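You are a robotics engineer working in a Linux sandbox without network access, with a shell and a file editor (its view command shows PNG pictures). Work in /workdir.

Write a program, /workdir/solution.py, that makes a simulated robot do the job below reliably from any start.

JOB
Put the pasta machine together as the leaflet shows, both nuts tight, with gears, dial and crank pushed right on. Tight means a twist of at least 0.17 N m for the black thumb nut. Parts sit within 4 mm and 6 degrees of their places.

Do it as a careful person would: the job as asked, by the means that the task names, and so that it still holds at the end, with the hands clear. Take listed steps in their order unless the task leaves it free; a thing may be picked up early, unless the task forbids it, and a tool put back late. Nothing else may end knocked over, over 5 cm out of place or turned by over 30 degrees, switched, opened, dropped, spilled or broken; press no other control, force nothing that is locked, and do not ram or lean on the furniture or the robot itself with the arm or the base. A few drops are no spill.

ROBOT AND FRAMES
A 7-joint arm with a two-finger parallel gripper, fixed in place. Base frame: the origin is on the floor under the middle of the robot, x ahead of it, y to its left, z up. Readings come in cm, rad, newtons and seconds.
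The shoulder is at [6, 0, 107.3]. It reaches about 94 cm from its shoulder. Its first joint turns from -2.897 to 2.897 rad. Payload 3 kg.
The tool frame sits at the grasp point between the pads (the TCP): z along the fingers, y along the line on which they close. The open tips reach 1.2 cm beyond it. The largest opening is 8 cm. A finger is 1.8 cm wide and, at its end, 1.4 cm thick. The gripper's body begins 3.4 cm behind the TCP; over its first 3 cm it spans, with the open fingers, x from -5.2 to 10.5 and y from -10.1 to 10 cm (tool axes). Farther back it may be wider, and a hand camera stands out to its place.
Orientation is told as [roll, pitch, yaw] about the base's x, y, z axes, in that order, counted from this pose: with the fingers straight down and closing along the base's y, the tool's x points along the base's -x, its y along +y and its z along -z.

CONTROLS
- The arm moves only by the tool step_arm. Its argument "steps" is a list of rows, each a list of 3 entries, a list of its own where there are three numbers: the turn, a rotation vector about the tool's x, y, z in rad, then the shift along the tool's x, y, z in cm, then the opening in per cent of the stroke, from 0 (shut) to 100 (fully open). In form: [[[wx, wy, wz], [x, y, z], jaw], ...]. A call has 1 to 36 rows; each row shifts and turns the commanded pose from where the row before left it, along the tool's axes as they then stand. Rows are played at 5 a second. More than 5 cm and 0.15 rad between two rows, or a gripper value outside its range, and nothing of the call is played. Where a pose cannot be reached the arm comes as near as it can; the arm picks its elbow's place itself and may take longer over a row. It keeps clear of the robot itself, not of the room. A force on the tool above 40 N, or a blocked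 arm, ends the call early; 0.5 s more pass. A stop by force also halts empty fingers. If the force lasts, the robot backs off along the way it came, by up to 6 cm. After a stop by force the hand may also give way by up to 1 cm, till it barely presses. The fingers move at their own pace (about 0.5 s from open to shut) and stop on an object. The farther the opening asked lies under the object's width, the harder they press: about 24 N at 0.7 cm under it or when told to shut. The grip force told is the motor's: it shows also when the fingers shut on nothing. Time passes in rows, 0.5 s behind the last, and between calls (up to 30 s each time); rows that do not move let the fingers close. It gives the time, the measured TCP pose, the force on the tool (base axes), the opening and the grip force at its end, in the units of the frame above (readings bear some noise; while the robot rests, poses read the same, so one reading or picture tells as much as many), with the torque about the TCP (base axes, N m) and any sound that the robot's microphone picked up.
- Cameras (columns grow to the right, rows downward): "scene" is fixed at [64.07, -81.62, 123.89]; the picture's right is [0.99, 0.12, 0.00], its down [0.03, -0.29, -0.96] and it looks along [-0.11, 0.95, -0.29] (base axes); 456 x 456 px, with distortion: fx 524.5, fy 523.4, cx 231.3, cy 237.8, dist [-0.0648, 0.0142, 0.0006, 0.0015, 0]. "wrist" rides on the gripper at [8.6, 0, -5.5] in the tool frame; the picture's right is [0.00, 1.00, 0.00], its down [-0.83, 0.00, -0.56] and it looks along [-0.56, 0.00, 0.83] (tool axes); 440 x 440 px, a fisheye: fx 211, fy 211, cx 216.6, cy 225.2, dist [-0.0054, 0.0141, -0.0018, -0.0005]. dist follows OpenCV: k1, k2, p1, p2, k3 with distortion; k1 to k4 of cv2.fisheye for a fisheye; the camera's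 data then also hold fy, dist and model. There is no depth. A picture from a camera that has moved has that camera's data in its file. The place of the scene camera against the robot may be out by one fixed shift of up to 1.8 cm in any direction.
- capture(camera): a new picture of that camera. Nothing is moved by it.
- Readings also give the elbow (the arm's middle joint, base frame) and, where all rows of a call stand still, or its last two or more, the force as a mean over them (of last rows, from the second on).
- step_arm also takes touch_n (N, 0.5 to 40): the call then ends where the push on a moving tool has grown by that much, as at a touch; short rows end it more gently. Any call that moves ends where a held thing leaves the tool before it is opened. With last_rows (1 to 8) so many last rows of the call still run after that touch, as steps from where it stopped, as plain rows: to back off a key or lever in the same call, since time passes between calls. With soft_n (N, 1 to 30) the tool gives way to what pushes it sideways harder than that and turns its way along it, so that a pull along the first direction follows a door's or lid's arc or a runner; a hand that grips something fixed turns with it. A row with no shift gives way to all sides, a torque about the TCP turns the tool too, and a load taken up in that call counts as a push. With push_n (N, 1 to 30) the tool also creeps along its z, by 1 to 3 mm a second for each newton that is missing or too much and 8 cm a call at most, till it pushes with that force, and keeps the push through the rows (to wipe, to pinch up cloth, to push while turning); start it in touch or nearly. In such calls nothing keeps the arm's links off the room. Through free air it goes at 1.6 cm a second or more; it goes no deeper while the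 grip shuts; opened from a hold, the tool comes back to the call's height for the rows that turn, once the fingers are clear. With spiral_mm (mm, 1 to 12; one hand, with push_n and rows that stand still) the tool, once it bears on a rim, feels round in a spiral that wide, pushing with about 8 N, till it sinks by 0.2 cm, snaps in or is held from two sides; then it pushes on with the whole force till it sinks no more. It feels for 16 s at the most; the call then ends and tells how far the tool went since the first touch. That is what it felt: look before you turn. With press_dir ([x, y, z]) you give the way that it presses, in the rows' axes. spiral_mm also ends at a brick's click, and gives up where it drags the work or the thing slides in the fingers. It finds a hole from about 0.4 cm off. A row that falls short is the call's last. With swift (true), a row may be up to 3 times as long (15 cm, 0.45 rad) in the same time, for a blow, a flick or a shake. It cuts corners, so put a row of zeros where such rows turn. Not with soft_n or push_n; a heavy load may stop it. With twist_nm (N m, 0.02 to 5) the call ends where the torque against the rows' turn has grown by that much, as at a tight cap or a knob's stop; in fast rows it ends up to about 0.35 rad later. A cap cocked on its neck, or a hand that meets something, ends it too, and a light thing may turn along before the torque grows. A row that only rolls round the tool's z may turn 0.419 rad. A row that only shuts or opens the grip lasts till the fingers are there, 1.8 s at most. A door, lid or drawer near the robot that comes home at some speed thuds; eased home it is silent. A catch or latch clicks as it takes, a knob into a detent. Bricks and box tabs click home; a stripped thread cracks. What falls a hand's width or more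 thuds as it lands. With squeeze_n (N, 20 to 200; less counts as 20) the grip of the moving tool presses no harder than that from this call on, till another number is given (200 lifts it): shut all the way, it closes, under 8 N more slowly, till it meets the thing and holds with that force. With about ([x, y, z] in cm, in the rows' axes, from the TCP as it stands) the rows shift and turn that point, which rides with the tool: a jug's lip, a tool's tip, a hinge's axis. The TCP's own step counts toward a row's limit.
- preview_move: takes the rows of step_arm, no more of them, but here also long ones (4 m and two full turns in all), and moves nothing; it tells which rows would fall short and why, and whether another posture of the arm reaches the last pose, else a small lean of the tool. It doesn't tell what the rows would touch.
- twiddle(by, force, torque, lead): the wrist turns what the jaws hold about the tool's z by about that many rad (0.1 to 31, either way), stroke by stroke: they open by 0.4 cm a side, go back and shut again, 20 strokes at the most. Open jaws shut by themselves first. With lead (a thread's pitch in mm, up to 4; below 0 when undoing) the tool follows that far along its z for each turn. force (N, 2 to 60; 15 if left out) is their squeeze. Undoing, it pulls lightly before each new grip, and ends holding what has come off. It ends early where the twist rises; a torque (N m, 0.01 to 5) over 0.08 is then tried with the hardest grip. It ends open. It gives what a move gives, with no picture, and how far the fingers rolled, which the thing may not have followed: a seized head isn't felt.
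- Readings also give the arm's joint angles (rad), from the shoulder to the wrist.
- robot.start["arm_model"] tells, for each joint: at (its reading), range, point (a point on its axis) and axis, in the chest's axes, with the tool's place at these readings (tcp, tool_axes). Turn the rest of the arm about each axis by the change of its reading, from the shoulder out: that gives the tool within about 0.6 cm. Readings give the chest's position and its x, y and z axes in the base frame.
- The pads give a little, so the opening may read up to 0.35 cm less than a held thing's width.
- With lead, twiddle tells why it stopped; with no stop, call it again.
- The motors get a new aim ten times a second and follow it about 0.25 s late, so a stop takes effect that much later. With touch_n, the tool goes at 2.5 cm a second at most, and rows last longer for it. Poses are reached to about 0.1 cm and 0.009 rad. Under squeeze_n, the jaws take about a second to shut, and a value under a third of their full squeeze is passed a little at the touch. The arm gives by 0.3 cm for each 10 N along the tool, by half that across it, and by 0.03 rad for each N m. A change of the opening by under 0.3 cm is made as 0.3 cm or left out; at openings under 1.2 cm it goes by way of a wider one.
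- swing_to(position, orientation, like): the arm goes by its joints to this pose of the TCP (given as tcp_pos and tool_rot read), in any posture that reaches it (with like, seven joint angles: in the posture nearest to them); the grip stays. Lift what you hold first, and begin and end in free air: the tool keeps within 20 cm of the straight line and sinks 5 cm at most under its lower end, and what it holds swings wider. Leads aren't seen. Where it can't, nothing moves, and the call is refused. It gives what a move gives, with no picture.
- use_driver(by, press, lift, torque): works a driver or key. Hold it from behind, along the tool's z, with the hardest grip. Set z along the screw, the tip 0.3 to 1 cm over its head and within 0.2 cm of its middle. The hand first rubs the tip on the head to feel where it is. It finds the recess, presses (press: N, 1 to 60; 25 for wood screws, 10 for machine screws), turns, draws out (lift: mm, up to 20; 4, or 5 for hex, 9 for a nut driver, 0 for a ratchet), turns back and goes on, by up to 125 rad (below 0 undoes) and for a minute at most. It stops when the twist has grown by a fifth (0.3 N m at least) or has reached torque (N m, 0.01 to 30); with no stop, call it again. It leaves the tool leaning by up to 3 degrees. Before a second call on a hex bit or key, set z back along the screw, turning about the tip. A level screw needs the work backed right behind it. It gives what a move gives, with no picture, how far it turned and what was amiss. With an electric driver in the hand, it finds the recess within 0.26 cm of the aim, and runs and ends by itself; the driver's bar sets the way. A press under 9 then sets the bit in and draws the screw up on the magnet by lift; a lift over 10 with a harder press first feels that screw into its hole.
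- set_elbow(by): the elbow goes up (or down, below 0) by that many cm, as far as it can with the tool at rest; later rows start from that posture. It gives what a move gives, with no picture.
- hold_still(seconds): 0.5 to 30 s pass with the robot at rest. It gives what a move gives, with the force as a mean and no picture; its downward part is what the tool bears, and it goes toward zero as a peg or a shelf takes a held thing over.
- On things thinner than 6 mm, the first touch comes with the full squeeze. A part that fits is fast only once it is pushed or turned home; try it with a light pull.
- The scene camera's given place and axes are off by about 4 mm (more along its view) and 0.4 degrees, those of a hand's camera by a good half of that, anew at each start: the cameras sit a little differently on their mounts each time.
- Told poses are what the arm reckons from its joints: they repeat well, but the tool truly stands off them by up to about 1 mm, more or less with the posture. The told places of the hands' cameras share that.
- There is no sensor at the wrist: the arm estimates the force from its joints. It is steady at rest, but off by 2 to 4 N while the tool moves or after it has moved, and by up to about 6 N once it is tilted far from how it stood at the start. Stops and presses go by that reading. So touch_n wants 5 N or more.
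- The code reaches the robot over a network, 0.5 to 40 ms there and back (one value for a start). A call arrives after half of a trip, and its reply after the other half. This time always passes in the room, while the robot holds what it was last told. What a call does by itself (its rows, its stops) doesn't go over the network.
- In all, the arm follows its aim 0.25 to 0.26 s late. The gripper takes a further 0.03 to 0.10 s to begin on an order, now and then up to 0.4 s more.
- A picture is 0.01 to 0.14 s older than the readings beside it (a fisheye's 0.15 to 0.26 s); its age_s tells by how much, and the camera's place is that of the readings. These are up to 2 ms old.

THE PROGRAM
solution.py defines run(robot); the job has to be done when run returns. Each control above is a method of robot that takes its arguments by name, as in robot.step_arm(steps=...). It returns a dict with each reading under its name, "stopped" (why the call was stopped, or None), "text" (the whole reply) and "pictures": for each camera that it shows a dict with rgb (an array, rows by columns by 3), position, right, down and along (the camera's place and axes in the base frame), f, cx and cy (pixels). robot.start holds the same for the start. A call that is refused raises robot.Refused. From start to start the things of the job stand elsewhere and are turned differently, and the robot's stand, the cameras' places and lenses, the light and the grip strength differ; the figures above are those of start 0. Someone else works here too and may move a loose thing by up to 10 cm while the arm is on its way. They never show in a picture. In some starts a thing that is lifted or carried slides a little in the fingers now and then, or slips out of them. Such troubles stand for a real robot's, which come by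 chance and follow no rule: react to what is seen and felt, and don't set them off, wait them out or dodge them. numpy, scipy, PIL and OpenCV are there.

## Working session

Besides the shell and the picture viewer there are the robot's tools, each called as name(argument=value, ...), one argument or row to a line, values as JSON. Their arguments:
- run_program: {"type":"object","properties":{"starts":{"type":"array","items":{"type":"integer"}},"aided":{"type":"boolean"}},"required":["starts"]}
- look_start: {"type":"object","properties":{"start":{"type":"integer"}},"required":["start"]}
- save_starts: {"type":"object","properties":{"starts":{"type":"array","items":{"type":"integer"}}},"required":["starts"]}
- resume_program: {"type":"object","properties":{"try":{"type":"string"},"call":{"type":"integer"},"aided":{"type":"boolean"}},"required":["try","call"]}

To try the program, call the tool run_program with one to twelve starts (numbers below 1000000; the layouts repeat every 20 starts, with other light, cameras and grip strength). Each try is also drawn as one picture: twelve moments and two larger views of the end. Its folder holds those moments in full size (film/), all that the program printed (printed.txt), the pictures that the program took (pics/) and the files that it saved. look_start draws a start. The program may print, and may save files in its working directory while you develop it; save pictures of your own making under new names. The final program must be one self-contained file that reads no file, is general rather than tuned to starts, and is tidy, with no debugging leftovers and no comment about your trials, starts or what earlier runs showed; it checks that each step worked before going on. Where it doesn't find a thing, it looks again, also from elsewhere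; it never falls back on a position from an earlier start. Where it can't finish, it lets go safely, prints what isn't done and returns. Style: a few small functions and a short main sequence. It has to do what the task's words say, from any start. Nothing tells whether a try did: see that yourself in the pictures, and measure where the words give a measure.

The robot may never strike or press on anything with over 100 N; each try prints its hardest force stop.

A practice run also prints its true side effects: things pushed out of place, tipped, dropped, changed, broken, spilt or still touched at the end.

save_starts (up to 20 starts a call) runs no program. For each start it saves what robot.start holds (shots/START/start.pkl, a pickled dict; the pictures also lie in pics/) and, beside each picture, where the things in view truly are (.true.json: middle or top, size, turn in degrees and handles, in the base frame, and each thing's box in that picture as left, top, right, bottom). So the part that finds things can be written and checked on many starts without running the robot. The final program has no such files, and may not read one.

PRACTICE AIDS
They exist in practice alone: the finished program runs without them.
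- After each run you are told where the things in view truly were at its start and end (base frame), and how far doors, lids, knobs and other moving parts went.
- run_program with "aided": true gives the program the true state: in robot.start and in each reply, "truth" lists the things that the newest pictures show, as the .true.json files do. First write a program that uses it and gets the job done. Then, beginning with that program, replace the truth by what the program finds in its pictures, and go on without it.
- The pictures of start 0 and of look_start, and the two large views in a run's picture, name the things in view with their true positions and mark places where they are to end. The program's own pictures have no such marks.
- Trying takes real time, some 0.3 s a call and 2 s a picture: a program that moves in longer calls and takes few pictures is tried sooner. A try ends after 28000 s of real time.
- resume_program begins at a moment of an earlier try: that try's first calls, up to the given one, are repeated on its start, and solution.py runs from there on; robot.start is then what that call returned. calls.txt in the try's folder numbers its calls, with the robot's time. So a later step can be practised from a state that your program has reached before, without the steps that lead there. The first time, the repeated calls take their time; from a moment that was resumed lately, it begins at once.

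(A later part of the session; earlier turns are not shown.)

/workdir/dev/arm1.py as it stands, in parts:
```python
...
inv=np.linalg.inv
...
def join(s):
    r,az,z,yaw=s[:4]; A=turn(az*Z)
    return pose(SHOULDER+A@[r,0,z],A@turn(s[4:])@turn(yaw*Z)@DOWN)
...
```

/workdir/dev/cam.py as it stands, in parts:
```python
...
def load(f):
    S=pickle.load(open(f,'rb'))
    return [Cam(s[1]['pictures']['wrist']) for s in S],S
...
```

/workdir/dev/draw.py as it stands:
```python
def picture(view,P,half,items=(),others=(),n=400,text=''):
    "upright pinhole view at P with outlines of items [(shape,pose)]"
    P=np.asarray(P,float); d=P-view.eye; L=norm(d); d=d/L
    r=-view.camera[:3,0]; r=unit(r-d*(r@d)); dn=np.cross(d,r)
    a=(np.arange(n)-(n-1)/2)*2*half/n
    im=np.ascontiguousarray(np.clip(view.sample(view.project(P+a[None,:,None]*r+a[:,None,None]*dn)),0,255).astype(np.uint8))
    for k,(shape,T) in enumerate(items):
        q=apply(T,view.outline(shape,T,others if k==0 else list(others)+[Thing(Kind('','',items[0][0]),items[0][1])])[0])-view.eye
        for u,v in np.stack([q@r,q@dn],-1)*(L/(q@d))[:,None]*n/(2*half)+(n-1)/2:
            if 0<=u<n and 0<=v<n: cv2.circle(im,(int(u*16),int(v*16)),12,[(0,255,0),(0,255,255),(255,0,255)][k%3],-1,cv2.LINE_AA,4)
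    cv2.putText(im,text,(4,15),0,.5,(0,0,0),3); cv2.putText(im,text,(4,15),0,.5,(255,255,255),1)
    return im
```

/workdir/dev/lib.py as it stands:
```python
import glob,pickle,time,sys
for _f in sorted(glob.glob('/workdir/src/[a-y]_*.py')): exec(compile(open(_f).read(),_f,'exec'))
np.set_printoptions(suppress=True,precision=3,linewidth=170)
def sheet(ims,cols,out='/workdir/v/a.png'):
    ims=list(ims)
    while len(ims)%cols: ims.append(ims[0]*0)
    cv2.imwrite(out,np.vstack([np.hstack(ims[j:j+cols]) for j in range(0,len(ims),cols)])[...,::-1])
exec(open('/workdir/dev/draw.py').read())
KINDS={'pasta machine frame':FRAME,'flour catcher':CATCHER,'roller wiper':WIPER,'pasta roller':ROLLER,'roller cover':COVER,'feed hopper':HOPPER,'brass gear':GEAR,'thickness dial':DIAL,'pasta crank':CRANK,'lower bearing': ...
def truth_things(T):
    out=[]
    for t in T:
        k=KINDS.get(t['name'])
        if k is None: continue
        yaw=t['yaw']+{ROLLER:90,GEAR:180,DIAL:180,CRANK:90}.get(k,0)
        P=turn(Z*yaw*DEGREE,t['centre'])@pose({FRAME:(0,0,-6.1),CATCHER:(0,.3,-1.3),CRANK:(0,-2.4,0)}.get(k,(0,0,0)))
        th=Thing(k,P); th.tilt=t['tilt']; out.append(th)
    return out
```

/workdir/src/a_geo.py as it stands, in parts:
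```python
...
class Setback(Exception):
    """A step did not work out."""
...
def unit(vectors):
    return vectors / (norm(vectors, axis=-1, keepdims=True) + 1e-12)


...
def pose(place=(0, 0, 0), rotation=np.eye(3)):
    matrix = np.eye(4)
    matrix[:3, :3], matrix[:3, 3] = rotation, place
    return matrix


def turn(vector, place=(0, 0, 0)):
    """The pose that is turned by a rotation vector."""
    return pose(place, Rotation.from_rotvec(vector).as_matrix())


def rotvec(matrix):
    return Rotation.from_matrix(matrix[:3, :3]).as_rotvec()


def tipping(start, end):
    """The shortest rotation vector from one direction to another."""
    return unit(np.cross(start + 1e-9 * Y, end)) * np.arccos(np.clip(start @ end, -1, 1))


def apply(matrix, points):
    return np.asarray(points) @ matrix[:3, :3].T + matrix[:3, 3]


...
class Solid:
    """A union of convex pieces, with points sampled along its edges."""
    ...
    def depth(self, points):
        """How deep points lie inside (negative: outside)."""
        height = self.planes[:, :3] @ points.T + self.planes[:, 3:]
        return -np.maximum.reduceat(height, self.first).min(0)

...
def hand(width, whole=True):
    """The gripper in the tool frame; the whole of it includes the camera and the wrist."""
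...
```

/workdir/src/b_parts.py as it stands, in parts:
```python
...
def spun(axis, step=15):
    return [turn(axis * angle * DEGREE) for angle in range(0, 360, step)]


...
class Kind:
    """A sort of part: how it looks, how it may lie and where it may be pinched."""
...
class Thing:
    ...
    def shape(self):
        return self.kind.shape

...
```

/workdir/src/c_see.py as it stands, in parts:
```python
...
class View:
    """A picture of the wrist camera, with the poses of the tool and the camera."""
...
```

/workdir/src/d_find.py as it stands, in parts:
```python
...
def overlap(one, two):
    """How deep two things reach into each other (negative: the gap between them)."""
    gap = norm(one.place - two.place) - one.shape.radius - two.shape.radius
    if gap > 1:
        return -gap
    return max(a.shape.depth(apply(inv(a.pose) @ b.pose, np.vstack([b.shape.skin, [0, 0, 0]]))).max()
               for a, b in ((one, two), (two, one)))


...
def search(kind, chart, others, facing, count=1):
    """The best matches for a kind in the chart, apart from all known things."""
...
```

```bash
cd /workdir/src; cat > e_arm.py <<'E'
# ---------------------------------------------------------------- moving

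SHOULDER = np.array([6, 0, 107.3])
DOWN = pose(rotation=np.diag([-1.0, 1, -1]))
OVERHEAD = TABLE + 15.2     # above this the hand clears all things but the leaflet
TOUCH = 8


def polar(tool):
    """A tool pose as range, bearing, height, wrist roll and lean; straight lines in these suit the arm."""
    x, y, z = tool[:3, 3] - SHOULDER
    bearing, lean = np.arctan2(y, x), tipping(-Z, tool[:3, 2])
    heading = rotvec(turn(-lean) @ tool @ DOWN)[2]
    roll = (heading - bearing + 0.75 * np.pi) % (2 * np.pi) - 0.75 * np.pi
    return np.r_[np.hypot(x, y), bearing, z, roll, apply(turn(-Z * bearing), lean)]


def cartesian(values):
    span, bearing, z, roll = values[:4]
    return turn(Z * bearing, SHOULDER) @ turn(values[4:], (span, 0, z)) @ turn(Z * roll) @ DOWN


def divided(poses, stride):
    """The path through the poses in steps that one row may take."""
    path = [poses[0]]
    for start, end in zip(poses, poses[1:]):
        move = inv(start) @ end
        shift, spin = move[:3, 3], rotvec(move)
        count = int(max(norm(shift) / stride, norm(spin) / 0.14)) + 1
        path += [start @ turn(spin * share, shift * share) for share in np.arange(1, count + 1) / count]
    return path


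class Arm:
    """Moves the tool and the fingers, and keeps the newest readings."""

    def __init__(self, robot):
        self.robot, self.mount, self.bias = robot, MOUNT, np.zeros(3)
        self.read(robot.start)
        self.opening = self.width

    def read(self, reply):
        attitude = Rotation.from_euler("xyz", reply["tool_rot"]).as_matrix()
        self.tool = pose(reply["tcp_pos"] + self.bias, attitude) @ DOWN
        self.width, self.force = reply["width"], np.array(reply["contact_force"])
        return reply["stopped"]

    def look(self):
        view = View(self.robot.capture(camera="wrist")["pictures"]["wrist"], self.width, self.mount)
        self.bias, self.tool = self.bias + view.tool[:3, 3] - self.tool[:3, 3], view.tool
        return view

    def follow(self, poses, stride=4.0, **options):
        """Moves through the poses and comes to rest. Returns why it was stopped, if it was."""
        path = divided([self.tool, *poses, poses[-1], poses[-1]], stride)
        moves = [inv(start) @ end for start, end in zip(path, path[1:])]
        rows = [[rotvec(move).tolist(), move[:3, 3].tolist(), float(min(100, self.opening / 0.08))] for move in moves]
        for first in range(0, len(rows), 36):
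            if stopped := self.read(self.robot.step_arm(steps=rows[first:first + 36], **options)):
                return stopped

    def feel(self, goal, force=TOUCH, stride=1.0):
        """Moves straight on till it arrives or touches. Returns how far short it is."""
        self.follow([goal], stride, touch_n=force)
        return norm(goal[:3, 3] - self.tool[:3, 3])

    def reach(self, goal):
        if self.feel(goal) > 0.4:
            raise Setback("something is in the way")

    def shift(self, vector, stride=1.0):
        return self.follow([pose(vector) @ self.tool], stride)

    def jaws(self, opening):
        self.opening = opening
        self.follow([self.tool] * 3)

    def travel(self, goal, load=np.zeros((0, 3))):
        """Goes up, across and gently down to the goal; the load is the corners of what it holds."""
        start, end = polar(self.tool), polar(goal)
        size = abs(end - start) @ (1 / 4, 20, 1 / 4, 7.5, 7.5, 7.5, 7.5)
        arc = [cartesian(start + (end - start) * share) for share in np.linspace(0, 1, int(size / 1.3) + 2)]
        points = np.vstack([hand(8).corners, load])
        height = max(OVERHEAD - (points @ tool[2, :3]).min() for tool in arc)
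        arc = [pose(Z * max(0, height - tool[2, 3])) @ tool for tool in arc]
        stopped = self.follow(arc)
        if stopped or norm(arc[-1][:3, 3] - self.tool[:3, 3]) > 1.5:
            raise Setback(stopped or "the arm can't get there")
        if norm(goal[:3, 3] - self.tool[:3, 3]) > 1:
            self.reach(goal)


E
cat > f_plan.py <<'E'
# ---------------------------------------------------------------- choosing grips

@dataclass(eq=False)
class Grip:
    tool: np.ndarray    # the tool's pose in the part's frame
    width: float
    cost: float


@dataclass
class Plan:
    grip: Grip
    start: np.ndarray   # the part's pose now, or a twin of it
    end: np.ndarray     # the part's pose when let go
    room: float         # the free space round the fingers at the start


def gripper(tool, width):
    return Thing(Kind("hand", "", hand(round(width, 1))), tool)


@lru_cache(None)
def grips(kind):
    """All ways to pinch a part without touching the rest of it."""
    found, part = [], Thing(kind, pose())
    for (point, across, width), spin, flip, bite in product(kind.pinches, spun(Y), HALF_TURN, (0.9, 0.6, 0.4)):
        tool = turn(tipping(Y, across), point) @ spin @ flip @ pose(Z * (bite - 1.2))
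        unusual = 0.05 * norm(np.subtract(point, kind.pinches[0][0])) + 0.3 * (width != kind.pinches[0][2])
        if overlap(gripper(tool, width + 0.3), part) < -0.07:
            found.append(Grip(tool, width, unusual + 1.2 * (0.9 - bite) ** 2))
    return found


def effort(tools, steepest=1.15):
    """How awkward tool poses are for the arm; endless where it can't take them."""
    place, x, z = tools[..., :3, 3] - SHOULDER, tools[..., :3, 0], tools[..., :3, 2]
    outward = unit(place * (1, 1, 0))
    ahead = unit(outward - z * dot(outward, z)[..., None])
    wrist = place - 20.7 * z - 8.8 * ahead
    roll = (np.arctan2(dot(np.cross(ahead, x), z), -dot(ahead, x)) + 0.75 * np.pi) % (2 * np.pi) - 1.0 * np.pi
    sideways = abs(dot(z, np.cross(Z, outward)))
    lean = np.arccos(np.clip(-z[..., 2], -1, 1))
    margin = np.min([(71.5 - norm(wrist, axis=-1)) / 6, (norm(wrist[..., :2], axis=-1) - 16) / 8,
                     (2.8 - abs(roll) - 0.5 * sideways) / 0.6], 0)
    return np.where((margin > 0) & (lean < steepest), lean ** 2 + 0.6 * np.maximum(0, 1 - margin) ** 2, np.inf)


def room(tool, width, way, obstacles, floor):
    """The least free space round the opened hand at a pose, as it draws back, and along a way."""
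    least = 1.0
    for shift in (0 * Z, -1.5 * tool[:3, 2], way / 2, way, -4 * tool[:3, 2]):
        opened = gripper(pose(shift) @ tool, width + 0.6)
        heights = apply(opened.pose, opened.shape.corners)[:, 2]
        fingers = opened.shape.corners[:, 2] > -1
        least = min(least, heights[fingers].min() - floor + 0.1, heights[~fingers].min() - BOARD)
        for other in obstacles:
            if least > 0.07 and norm(other.place - tool[:3, 3]) < other.shape.radius + 18:
                least = min(least, -overlap(opened, other))
    return least


def cheapest(estimates, actual):
    """The lowest actual cost with its details, trying only options whose low estimate could win."""
    lowest = (np.inf,)
    for number in np.argsort(estimates):
        if estimates[number] >= lowest[0]:
            break
        lowest = min(lowest, actual(number), key=lambda option: option[0])
    return lowest


def plan(part, ends, way, obstacles, steepest=1.15, fees=0):
    """The best grip that can both take the part and leave it at one of the end poses, or None."""
    options = grips(part.kind)
    held = np.array([grip.tool for grip in options])[:, None]
    starts = part.pose @ np.array(part.kind.twins)
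    floor = min(BOARD, apply(part.pose, part.shape.corners)[:, 2].min())
    taking, leaving = effort(starts @ held), effort(np.array(ends) @ held, steepest) + fees

    def roomiest(grip, places, efforts, way, floor):
        def actual(number):
            free = room(places[number] @ grip.tool, grip.width, way, obstacles, floor)
            return efforts[number] + (0.05 / free - 0.05 if free > 0.07 else np.inf), places[number], free
        return cheapest(efforts, actual)

    def actual(number):
        grip = options[number]
        take = roomiest(grip, starts, taking[number], 3 * Z, floor)
        leave = roomiest(grip, ends, leaving[number], way, TABLE) if take[0] < np.inf else take
        return (grip.cost + take[0] + leave[0], Plan(grip, take[1], leave[1], take[2])) if leave[0] < np.inf else leave

    choice = cheapest(taking.min(1) + leaving.min(1) + [grip.cost for grip in options], actual)
    return choice[1] if choice[0] < np.inf else None


E
cat > g_steps.py <<'E'
# ---------------------------------------------------------------- the leaflet's steps

@dataclass
class Step:
    kind: Kind
    seat: tuple         # where the part belongs in the frame
    way: np.ndarray     # from there to just clear of what it slides into
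    force: float = 10   # the push that takes it home


STEPS = [
    Step(CATCHER, (0, -2.3, 1.2), 4.2 * Z),
    Step(WIPER, (0, 1.8, 5), 1.5 * Z), Step(WIPER, (0, -1.8, 5), 1.5 * Z),
    Step(LOWER, (-7.8, 0, 6.33), 5.3 * Z), Step(LOWER, (7.8, 0, 6.33), 5.3 * Z),
    Step(ROLLER, (0, 1.35, 7.6), 1.2 * Z), Step(ROLLER, (0, -1.35, 7.6), 1.2 * Z),
    Step(UPPER, (-7.8, 0, 8.84), 2.8 * Z), Step(UPPER, (7.8, 0, 8.84), 2.8 * Z),
    Step(COVER, (0, 0, 10.4), 2.4 * Z),
    Step(NUT, (7.8, -4.1, 11.5), 1.8 * Z), Step(NUT, (-7.8, 4.1, 11.5), 1.8 * Z),
    Step(HOPPER, (0, 0, 11.94), 1.1 * Z),
    Step(GEAR, (9.7, 1.35, 7.6), 2.9 * X, 25), Step(GEAR, (9.7, -1.35, 7.6), 2.9 * X, 25),
    Step(DIAL, (-10, 1.35, 7.6), -2.9 * X, 25), Step(CRANK, (-12.5, -1.35, 7.6), -2.9 * X, 25),
]


E
cd ../dev; cat > t7.py <<'E'
from lib import *
import json
for st in map(int,sys.argv[1:]):
    TT=truth_things(json.load(open(f'../shots/{st}/pics/000_scene.true.json'))['things']); fr=TT[0]; loose=TT[1:]; fixed=[fr]
    fixed+=[Thing(Kind('','',Solid(*t.kind.fixture)),t.pose) for t in loose if t.kind.fixture]
    out=[];t0=time.time()
    for s in STEPS:
        c=[t for t in loose if t.kind is s.kind]; seat=fr.pose@pose(s.seat)
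        if c:
            p=c[0]; loose.remove(p); t=time.time()
            ends=[seat@w for w in (spun(X) if s.kind is CRANK else s.kind.twins)]
            r=plan(p,ends,fr.pose[:3,:3]@s.way,loose+fixed)
            if r:
                a,b=r.start@r.grip.tool,r.end@r.grip.tool; L=inv(fr.pose)@b
                out.append('%s t%.0f room%.1f > lean%s cam%s c%.2f %.0fs'%(s.kind.name[:5],np.degrees(np.arccos(min(1,-a[2,2]))),r.room,np.degrees(np.arcsin(-L[:2,2])).round().astype(int),L[:2,0].round().astype(int),r.grip.cost,time.time()-t))
            else: out.append(s.kind.name[:5]+' NONE r%.0f %.0fs'%(norm((p.place-SHOULDER)[:2]),time.time()-t))
        fixed.append(Thing(s.kind,seat))
    print(st,' | '.join(out))
E
export OMP_NUM_THREADS=1 OPENBLAS_NUM_THREADS=1; python3 t7.py 0 & python3 t7.py 14 > o2.txt; wait; cat o2.txt
```

```text
Traceback (most recent call last):
  File "/workdir/dev/t7.py", line 12, in <module>
    r=plan(p,ends,fr.pose[:3,:3]@s.way,loose+fixed)
  File "/workdir/src/f_plan.py", line 78, in plan
    taking, leaving = effort(starts @ held), effort(np.array(ends) @ held, steepest) + fees
                             ~~~~~~~^~~~~~
ValueError: matmul: Input operand 1 has a mismatch in its core dimension 0, with gufunc signature (n?,k),(k,m?)->(n?,m?) (size 0 is different from 4)
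Traceback (most recent call last):
  File "/workdir/dev/t7.py", line 12, in <module>
    r=plan(p,ends,fr.pose[:3,:3]@s.way,loose+fixed)
  File "/workdir/src/f_plan.py", line 78, in plan
    taking, leaving = effort(starts @ held), effort(np.array(ends) @ held, steepest) + fees
                             ~~~~~~~^~~~~~
ValueError: matmul: Input operand 1 has a mismatch in its core dimension 0, with gufunc signature (n?,k),(k,m?)->(n?,m?) (size 0 is different from 4)
```

```bash
cd /workdir/src; python3 - <<'E'
s=open('d_find.py').read()
s=s.replace('''    return max(a.shape.depth(apply(inv(a.pose) @ b.pose, np.vstack([b.shape.skin, [0, 0, 0]]))).max()
               for a, b in ((one, two), (two, one)))''','''    return max(a.shape.depth(apply(inv(a.pose) @ b.pose, b.shape.skin)).max() for a, b in ((one, two), (two, one)))''')
open('d_find.py','w').write(s)
E
cd ../dev; export OMP_NUM_THREADS=1 OPENBLAS_NUM_THREADS=1; python3 t7.py 0 & python3 t7.py 14 > o2.txt; wait; cat o2.txt
```

```text
0 flour t0 room0.6 > lean[0 0] cam[1 0] c0.00 0s | wiper t0 room0.4 > lean[0 0] cam[1 0] c0.11 0s | wiper t0 room0.4 > lean[0 0] cam[1 0] c0.23 0s | lower t0 room1.0 > lean[0 0] cam[0 1] c0.00 0s | lower t0 room1.0 > lean[0 0] cam[ 0 -1] c0.00 0s | rolle t0 room0.2 > lean[0 0] cam[1 0] c0.00 0s | rolle t0 room0.4 > lean[  0 -45] cam[-1  0] c0.30 1s | upper t15 room1.0 > lean[  0 -15] cam[ 0 -1] c0.11 1s | upper NONE r63 1s | cover t0 room0.3 > lean[0 0] cam[1 0] c0.00 0s | hoppe t0 room1.0 > lean[0 0] cam[1 0] c0.00 0s | gear t0 room0.3 > lean[ 0 30] cam[-1  0] c0.11 2s | gear t15 room0.6 > lean[ 15 -29] cam[1 0] c0.30 1s | dial t15 room0.4 > lean[-15  29] cam[1 0] c0.30 1s | crank NONE r67 1s
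14 flour NONE r58 0s | wiper t0 room0.4 > lean[0 0] cam[1 0] c0.11 0s | wiper t0 room0.4 > lean[0 0] cam[1 0] c0.11 0s | lower t0 room1.0 > lean[0 0] cam[0 1] c0.00 0s | lower t0 room1.0 > lean[0 0] cam[ 0 -1] c0.00 0s | rolle t0 room0.2 > lean[0 0] cam[1 0] c0.00 0s | rolle NONE r68 1s | upper t0 room1.0 > lean[0 0] cam[ 0 -1] c0.11 0s | upper t45 room0.3 > lean[ 0 45] cam[ 0 -1] c0.00 1s | cover t0 room0.3 > lean[0 0] cam[1 0] c0.00 0s | hoppe t0 room1.0 > lean[0 0] cam[1 0] c0.00 0s | gear t0 room0.2 > lean[ 0 30] cam[1 0] c0.11 2s | gear t15 room0.6 > lean[ 15 -29] cam[1 0] c0.30 1s | dial t15 room0.4 > lean[-15  29] cam[1 0] c0.30 1s | crank NONE r50 1s
```

```bash
cd /workdir/dev; cat >> lib.py <<'E'
def why(p,ends,way,obs,F,steepest=1.15):
    import collections
    floor=min(BOARD,apply(p.pose,p.shape.corners)[:,2].min())
    for label,places,w,fl in (('take',p.pose@np.array(p.kind.twins),3*Z,floor),('leave',np.array(ends),way,TABLE)):
        rows=[]
        for gi,g in enumerate(grips(p.kind)):
            for P in places:
                T=P@g.tool; lean=np.degrees(np.arccos(np.clip(-T[2,2],-1,1)))
                if lean<62: rows.append((lean+g.cost*30,gi,T,g))
        rows.sort(key=lambda r:r[0]); out=[]
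        for c,gi,T,g in rows[:why.n]:
            e=effort(T); L=inv(F)@T; worst=min([(room(T,g.width,w,[o],fl-9),o.kind.name[:5]) for o in obs]+[(room(T,g.width,w,[],fl),'floor')])
            out.append('g%d l%s c%s e%.1f %.2f %s'%(gi,np.degrees(np.arcsin(-L[:2,2])).round().astype(int),L[:2,0].round().astype(int),e,*worst))
        print('   ',label,'; '.join(out))
why.n=8
E
sed -i "s/else: out.append(s.kind.name\[:5\]+' NONE/else: print(st,s.kind.name); why(p,ends,fr.pose[:3,:3]@s.way,loose+fixed,fr.pose); out.append(s.kind.name[:5]+' NONE/; s/    print(st,' | '.join(out))/    print(st,' | '.join(o for o in out if 'NONE' in o or len(sys.argv)<2))/" t7.py
export OMP_NUM_THREADS=1 OPENBLAS_NUM_THREADS=1; python3 t7.py 0 & python3 t7.py 14 > o2.txt; wait; cat o2.txt
```

```text
0 upper bearing
    take g58 l[0 0] c[0 1] e0.0 -1.40 rolle; g58 l[0 0] c[ 0 -1] e0.0 -1.40 rolle; g61 l[0 0] c[ 0 -1] e0.0 -1.40 rolle; g61 l[0 0] c[0 1] e0.0 -1.40 rolle; g59 l[0 0] c[0 1] e0.0 -1.15 rolle; g59 l[0 0] c[ 0 -1] e0.0 -1.15 rolle; g62 l[0 0] c[ 0 -1] e0.0 -1.15 rolle; g62 l[0 0] c[0 1] e0.0 -1.15 rolle
    leave g58 l[0 0] c[0 1] e0.2 0.03 rolle; g58 l[0 0] c[ 0 -1] e0.0 0.03 rolle; g61 l[0 0] c[ 0 -1] e0.0 0.03 rolle; g61 l[0 0] c[0 1] e0.2 0.03 rolle; g59 l[0 0] c[0 1] e0.2 0.28 rolle; g59 l[0 0] c[ 0 -1] e0.0 0.28 rolle; g62 l[0 0] c[ 0 -1] e0.0 0.28 rolle; g62 l[0 0] c[0 1] e0.2 0.28 rolle
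0 crank
    take g14 l[0 0] c[-1  0] einf 0.80 floor; g17 l[0 0] c[1 0] e0.0 0.80 floor; g15 l[0 0] c[-1  0] einf 1.00 ; g18 l[0 0] c[1 0] e0.0 1.00 ; g16 l[0 0] c[-1  0] einf 1.00 ; g19 l[0 0] c[1 0] e0.0 1.00 ; g94 l[ -3 -15] c[-1  0] einf 0.18 floor; g97 l[ -3 -15] c[1 0] e0.1 0.18 floor
    leave g82 l[0 0] c[1 0] e0.0 -1.10 dial; g85 l[0 0] c[-1  0] e0.1 -1.10 dial; g158 l[0 0] c[1 0] e0.0 -1.10 dial; g161 l[0 0] c[-1  0] e0.1 -1.10 dial; g957 l[0 0] c[-1  0] e0.1 -1.10 dial; g960 l[0 0] c[1 0] e0.0 -1.10 dial; g0 l[0 0] c[1 0] e0.0 -1.10 dial; g3 l[0 0] c[-1  0] e0.1 -1.10 dial
0 upper NONE r63 1s | crank NONE r67 2s
14 flour catcher
    take g8 l[0 0] c[-1  0] e0.1 -1.88 frame; g11 l[0 0] c[1 0] e0.0 -1.88 frame; g9 l[0 0] c[-1  0] e0.1 -1.88 frame; g12 l[0 0] c[1 0] e0.0 -1.88 frame; g10 l[0 0] c[-1  0] e0.1 -1.88 frame; g13 l[0 0] c[1 0] e0.0 -1.88 frame; g4 l[-15  -3] c[-1  0] e0.3 -1.61 frame; g6 l[-15  -3] c[1 0] e0.1 -1.61 frame
    leave g8 l[0 0] c[-1  0] e0.2 1.00 ; g11 l[0 0] c[1 0] e0.0 1.00 ; g9 l[0 0] c[-1  0] e0.2 1.00 ; g12 l[0 0] c[1 0] e0.0 1.00 ; g10 l[0 0] c[-1  0] e0.2 1.00 ; g13 l[0 0] c[1 0] e0.0 1.00 ; g4 l[-15   0] c[-1  0] e0.5 1.00 ; g6 l[-15   0] c[1 0] e0.1 0.93 frame
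14 roller
    take g0 l[0 0] c[1 0] e0.0 0.25 ; g3 l[0 0] c[-1  0] e0.0 0.25 ; g24 l[0 0] c[-1  0] e0.0 0.25 ; g27 l[0 0] c[1 0] e0.0 0.25 ; g1 l[0 0] c[1 0] e0.0 0.25 ; g4 l[0 0] c[-1  0] e0.0 0.25 ; g25 l[0 0] c[-1  0] e0.0 0.25 ; g28 l[0 0] c[1 0] e0.0 0.25 
    leave g0 l[0 0] c[1 0] e0.0 -0.90 rolle; g3 l[0 0] c[-1  0] e0.2 -0.90 rolle; g24 l[0 0] c[-1  0] e0.2 -0.90 rolle; g27 l[0 0] c[1 0] e0.0 -0.90 rolle; g1 l[0 0] c[1 0] e0.0 -0.98 rolle; g4 l[0 0] c[-1  0] e0.2 -0.98 rolle; g25 l[0 0] c[-1  0] e0.2 -0.98 rolle; g28 l[0 0] c[1 0] e0.0 -0.98 rolle
14 crank
    take g14 l[0 0] c[-1  0] einf 0.80 floor; g17 l[0 0] c[1 0] e0.0 0.80 floor; g15 l[0 0] c[-1  0] einf 1.00 ; g18 l[0 0] c[1 0] e0.0 1.00 ; g16 l[0 0] c[-1  0] einf 1.00 ; g19 l[0 0] c[1 0] e0.0 1.00 ; g94 l[  3 -15] c[-1  0] einf 0.18 floor; g97 l[  3 -15] c[1 0] e0.1 0.18 floor
    leave g0 l[0 0] c[1 0] e0.0 -1.10 dial; g3 l[0 0] c[-1  0] einf -1.10 dial; g14 l[0 0] c[-1  0] einf -1.10 dial; g17 l[0 0] c[1 0] e0.0 -1.10 dial; g82 l[0 0] c[1 0] e0.0 -1.10 dial; g85 l[0 0] c[-1  0] einf -1.10 dial; g94 l[0 0] c[-1  0] einf -1.10 dial; g97 l[0 0] c[1 0] e0.0 -1.10 dial
14 flour NONE r58 0s | rolle NONE r68 1s | crank NONE r50 2s
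```

```bash
cd /workdir; cat > dev/build.sh <<'E'
#!/bin/bash
# usage: build.sh [extra files...]
cd /workdir; cat src/[a-y]_*.py "$@" > solution.py; python3 -m py_compile solution.py
E
chmod +x dev/build.sh; cat > dev/x1.py <<'E'
import pickle
def run(robot):
    arm=Arm(robot); az=polar(arm.tool)[1]; out={}
    arm.travel(cartesian(np.array([48,az,-8,0.8,0,0,0])))
    n=0
    for r,z in ((36,83),(44,83),(52,83),(62,83),(33,77),(75,77)):
        for roll in (-100,-10,80,170):
            for lx,ly in [(0,a) for a in (-45,-30,-15,0,30,45)]+[(a,b) for a in (-45,-25,25,45) for b in (-25,0,30)]:
                a,b=polar(arm.tool),np.array([r,az,z-107.3,roll*DEGREE,lx*DEGREE,ly*DEGREE,0]); up=b+[0,0,10,0,0,0,0]
                path=[arm.tool]+[cartesian(a+(up-a)*s) for s in np.linspace(0,1,7)[1:]]+[cartesian(b)]
                rows=[[rotvec(m).tolist(),m[:3,3].tolist(),100] for m in (inv(p)@q for p,q in zip(path,path[1:]))]
                d=robot.preview_move(steps=rows); out[r,z,roll,lx,ly]=({k:v for k,v in d.items() if k!='pictures'},cartesian(b))
    pickle.dump(out,open('prev.pkl','wb'))
E
dev/build.sh dev/x1.py
```

```text
(no output)
```

run_program(
  starts=[3],
  aided=true,
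)

```text
start 3: the program ran to its end; ended at 12 s after 433 calls; force stops 0; side effects: none; picture: runs/010_start3/film.png
truly, at the start (base frame, cm): pasta machine frame middle [51.8, 31.6, 80.6], turned -45.0 degrees; lower bearing middle [27.2, 49.9, 76.5], turned -37.0 degrees; upper bearing middle [12.2, 56.2, 76.5], turned -24.0 degrees; roller wiper middle [36.1, 65.1, 76.4], turned -37.0 degrees; pasta roller middle [80.7, 16.0, 76.9], turned -141.0 degrees; brass gear middle [62.3, 11.3, 76.9], turned 124.0 degrees; lower bearing middle [31.6, 46.6, 76.5], turned -37.0 degrees; upper bearing middle [33.4, 57.4, 76.5], turned -43.0 degrees; roller wiper middle [39.2, 69.1, 76.4], turned -37.0 degrees; pasta roller middle [85.4, 19.7, 76.9], turned -141.0 degrees; brass gear middle [65.9, 6.5, 76.9], turned 124.0 degrees; thickness dial middle [20.4, 53.1, 77.2], turned 146.0 degrees; pasta crank middle [24.5, 61.9, 76.9], turned -127.0 degrees; roller cover middle [72.7, 12.5, 76.4], turned -53.0 degrees; feed hopper middle [70.4, 40.7, 77.2], turned -45.0 degrees; flour catcher middle [58.7, 52.3, 76.6], turned -45.0 degrees
truly, at the end (base frame, cm): pasta machine frame middle [51.8, 31.6, 80.6], turned -45.0 degrees; lower bearing middle [27.2, 49.9, 76.5], turned -37.0 degrees; upper bearing middle [12.2, 56.2, 76.5], turned -24.0 degrees; roller wiper middle [36.1, 65.1, 76.4], turned -37.0 degrees; pasta roller middle [80.7, 16.0, 76.9], turned -141.0 degrees; brass gear middle [62.3, 11.3, 76.9], turned 124.0 degrees; lower bearing middle [31.6, 46.6, 76.5], turned -37.0 degrees; upper bearing middle [33.4, 57.4, 76.5], turned -43.0 degrees; roller wiper middle [39.2, 69.1, 76.4], turned -37.0 degrees; pasta roller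 middle [85.4, 19.7, 76.9], turned -141.0 degrees; brass gear middle [65.9, 6.5, 76.9], turned 124.0 degrees; thickness dial middle [20.4, 53.1, 77.2], turned 146.0 degrees; pasta crank middle [24.5, 61.9, 76.9], turned -127.0 degrees; roller cover middle [72.7, 12.5, 76.4], turned -53.0 degrees; feed hopper middle [70.4, 40.7, 77.2], turned -45.0 degrees; flour catcher middle [58.7, 52.3, 76.6], turned -45.0 degrees
```

```bash
cd /workdir/dev; python3 - <<'E'
from lib import *
o=pickle.load(open('../runs/010_start3/prev.pkl','rb'))
import collections,re
print(list(o.values())[0][0])
c=collections.Counter(re.sub(r'[-\d.]+','#',v[0]['text'])[:260] for v in o.values())
for k,n in c.most_common(7): print(n,k)
E
```

```text
{'stopped': None, 'text': "would fall short: row 7 (row 7: the arm would meet the robot's body; short by 0.6 cm and 0.0 rad; no clear posture reaches the last pose from here; it does with the tool turned by [-0.14, 0.227, 0.035] rad about the base axes)", 'would fall short': "row 7 (row 7: the arm would meet the robot's body; short by 0.6 cm and 0.0 rad; no clear posture reaches the last pose from here; it does with the tool turned by [-0.14, 0.227, 0.035] rad about the base axes)", 'truth': [{'name': 'pasta machine frame', 'centre': [51.8, 31.6, 80.6], 'size': [20.0, 13.0, 12.2], 'yaw': -45.0, 'tilt': 0, 'foot_top_z': [74.5, 86.7]}, {'name': 'lower bearing', 'centre': [27.2, 49.9, 76.5], 'size': [1.7, 7.2, 2.5], 'yaw': -37.0, 'tilt': 0, 'foot_top_z': [75.3, 77.8]}, {'name': 'upper bearing', 'centre': [12.2, 56.2, 76.5], 'size': [1.7, 7.2, 2.5], 'yaw': -24.0, 'tilt': 0, 'foot_top_z': [75.3, 77.8]}, {'name': 'roller wiper', 'centre': [36.1, 65.1, 76.4], 'size': [14.4, 0.4, 2.2], 'yaw': -37.0, 'tilt': 0, 'foot_top_z': [75.3, 77.5]}, {'name': 'pasta roller',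 'centre': [80.7, 16.0, 76.9], 'size': [2.5, 2.5, 22.0], 'yaw': -141.0, 'tilt': 90, 'foot_top_z': [75.7, 78.2]}, {'name': 'brass gear', 'centre': [62.3, 11.3, 76.9], 'size': [2.6, 2.6, 2.2], 'yaw': 124.0, 'tilt': 90, 'foot_top_z': [75.6, 78.2]}, {'name': 'lower bearing', 'centre': [31.6, 46.6, 76.5], 'size': [1.7, 7.2, 2.5], 'yaw': -37.0, 'tilt': 0, 'foot_top_z': [75.3, 77.8]}, {'name': 'upper bearing', 'centre': [33.4, 57.4, 76.5], 'size': [1.7, 7.2, 2.5], 'yaw': -43.0, 'tilt': 0, 'foot_top_z': [75.3, 77.8]}, {'name': 'roller wiper', 'centre': [39.2, 69.1, 76.4], 'size': [14.4, 0.4, 2.2], 'yaw': -37.0, 'tilt': 0, 'foot_top_z': [75.3, 77.5]}, {'name': 'pasta roller', 'centre': [85.4, 19.7, 76.9], 'size': [2.5, 2.5, 22.0], 'yaw': -141.0, 'tilt': 90, 'foot_top_z': [75.7, 78.2]}, {'name': 'brass gear', 'centre': [65.9, 6.5, 76.9], 'size': [2.6, 2.6, 2.2], 'yaw': 124.0, 'tilt': 90, 'foot_top_z': [75.6, 78.2]}, {'name': 'thickness dial', 'centre': [20.4, 53.1, 77.2], 'size': [3.2, 3.2, 2.8], 'yaw': 146.0, 'tilt': 90, 'foot_top_z': [75.6, 78.8]}, {'name': 'pasta crank', 'centre': [24.5, 61.9, 76.9], 'size': [6.4, 1.6, 7.8], 'yaw': -127.0, 'tilt': 90, 'foot_top_z': [76.1, 77.7]}, {'name': 'roller cover', 'centre': [72.7, 12.5, 76.4], 'size': [17.6, 10.2, 0.6], 'yaw': -53.0, 'tilt': 0, 'foot_top_z': [76.1, 76.7]}, {'name': 'feed hopper', 'centre': [70.4, 40.7, 77.2], 'size': [11.0, 4.8, 3.8], 'yaw': -45.0, 'tilt': 0, 'foot_top_z': [75.3, 79.1]}, {'name': 'flour catcher', 'centre': [58.7, 52.3, 76.6], 'size': [12.8, 10.6, 2.6], 'yaw': -45.0, 'tilt': 0, 'foot_top_z': [75.3, 77.9]}]}
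391 every row is in reach
20 would fall short: row #, # (row #: the arm is stretched; short by # cm and # rad; no clear posture reaches the last pose from here)
5 would fall short: row #, # (row #: the arm would meet the robot's body; short by # cm and # rad; another posture of the arm reaches the last pose)
4 would fall short: row #, #, # (row #: the arm is stretched; short by # cm and # rad; no clear posture reaches the last pose from here)
3 would fall short: row # (row #: the arm would meet the robot's body; short by # cm and # rad; another posture of the arm reaches the last pose)
3 would fall short: row #, # (row #: the arm would meet the robot's body; short by # cm and # rad; no clear posture reaches the last pose from here; it does with the tool turned by [#, #, #] rad about the base axes)
2 would fall short: row # (row #: the arm would meet the robot's body; short by # cm and # rad; no clear posture reaches the last pose from here; it does with the tool turned by [#, #, #] rad about the base axes)
```

```bash
cd /workdir/dev; python3 - <<'E'
from lib import *
o=pickle.load(open('../runs/010_start3/prev.pkl','rb'))
import collections,re
g=collections.defaultdict(list)
for (r,z,roll,lx,ly),(d,T) in o.items():
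    e=effort(T); bad='would fall short' in d
    if bad or e==np.inf: g[r,z].append('%s%d/%d/%d'%('' if bad and e==np.inf else ('!'+re.search(r'arm \w+ (\w+)|joint \d|$',d['text']).group(0)[-4:]+'(%.1f)'%e if bad else '+'),roll,lx,ly))
for k,v in g.items(): print(k,' '.join(v))
E
```

```text
(36, 83) -100/0/-45 -100/-45/-25 -100/-45/0 -100/-25/-25 +-100/25/30 +-100/45/0 +-100/45/30 -10/0/-45 +80/0/-45 170/0/-45 !meet(0.5)170/25/-25
(44, 83) -100/-45/-25 +-100/-45/0 +-100/-25/-25 +-100/25/30 +-100/45/0 +-100/45/30
(52, 83) +-100/-45/-25 +-100/-45/0 +-100/-25/-25 +-100/25/30 +-100/45/0 +-100/45/30
(62, 83) +-100/-45/-25 +-100/-45/0 +-100/-25/-25 +-100/25/30 +-100/45/0 +-100/45/30
(33, 77) -100/0/-45 +-100/0/-30 -100/-45/-25 -100/-45/0 -100/-25/-25 +-100/25/30 +-100/45/0 +-100/45/30 -10/0/-45 +-10/0/-30 !nt 7(0.7)-10/-25/-25 80/0/-45 +80/0/-30 170/0/-45 +170/0/-30 !nt 4(0.7)170/25/-25
(75, 77) -100/0/30 -100/0/45 +-100/-45/-25 +-100/-45/0 -100/-45/30 +-100/-25/-25 -100/-25/30 -100/25/30 +-100/45/0 -100/45/30 -10/0/30 -10/0/45 -10/-45/30 -10/-25/30 -10/25/30 -10/45/30 80/0/30 80/0/45 80/-45/30 80/-25/30 80/25/30 80/45/30 170/0/30 170/0/45 170/-45/30 170/-25/30 170/25/30 170/45/30
```

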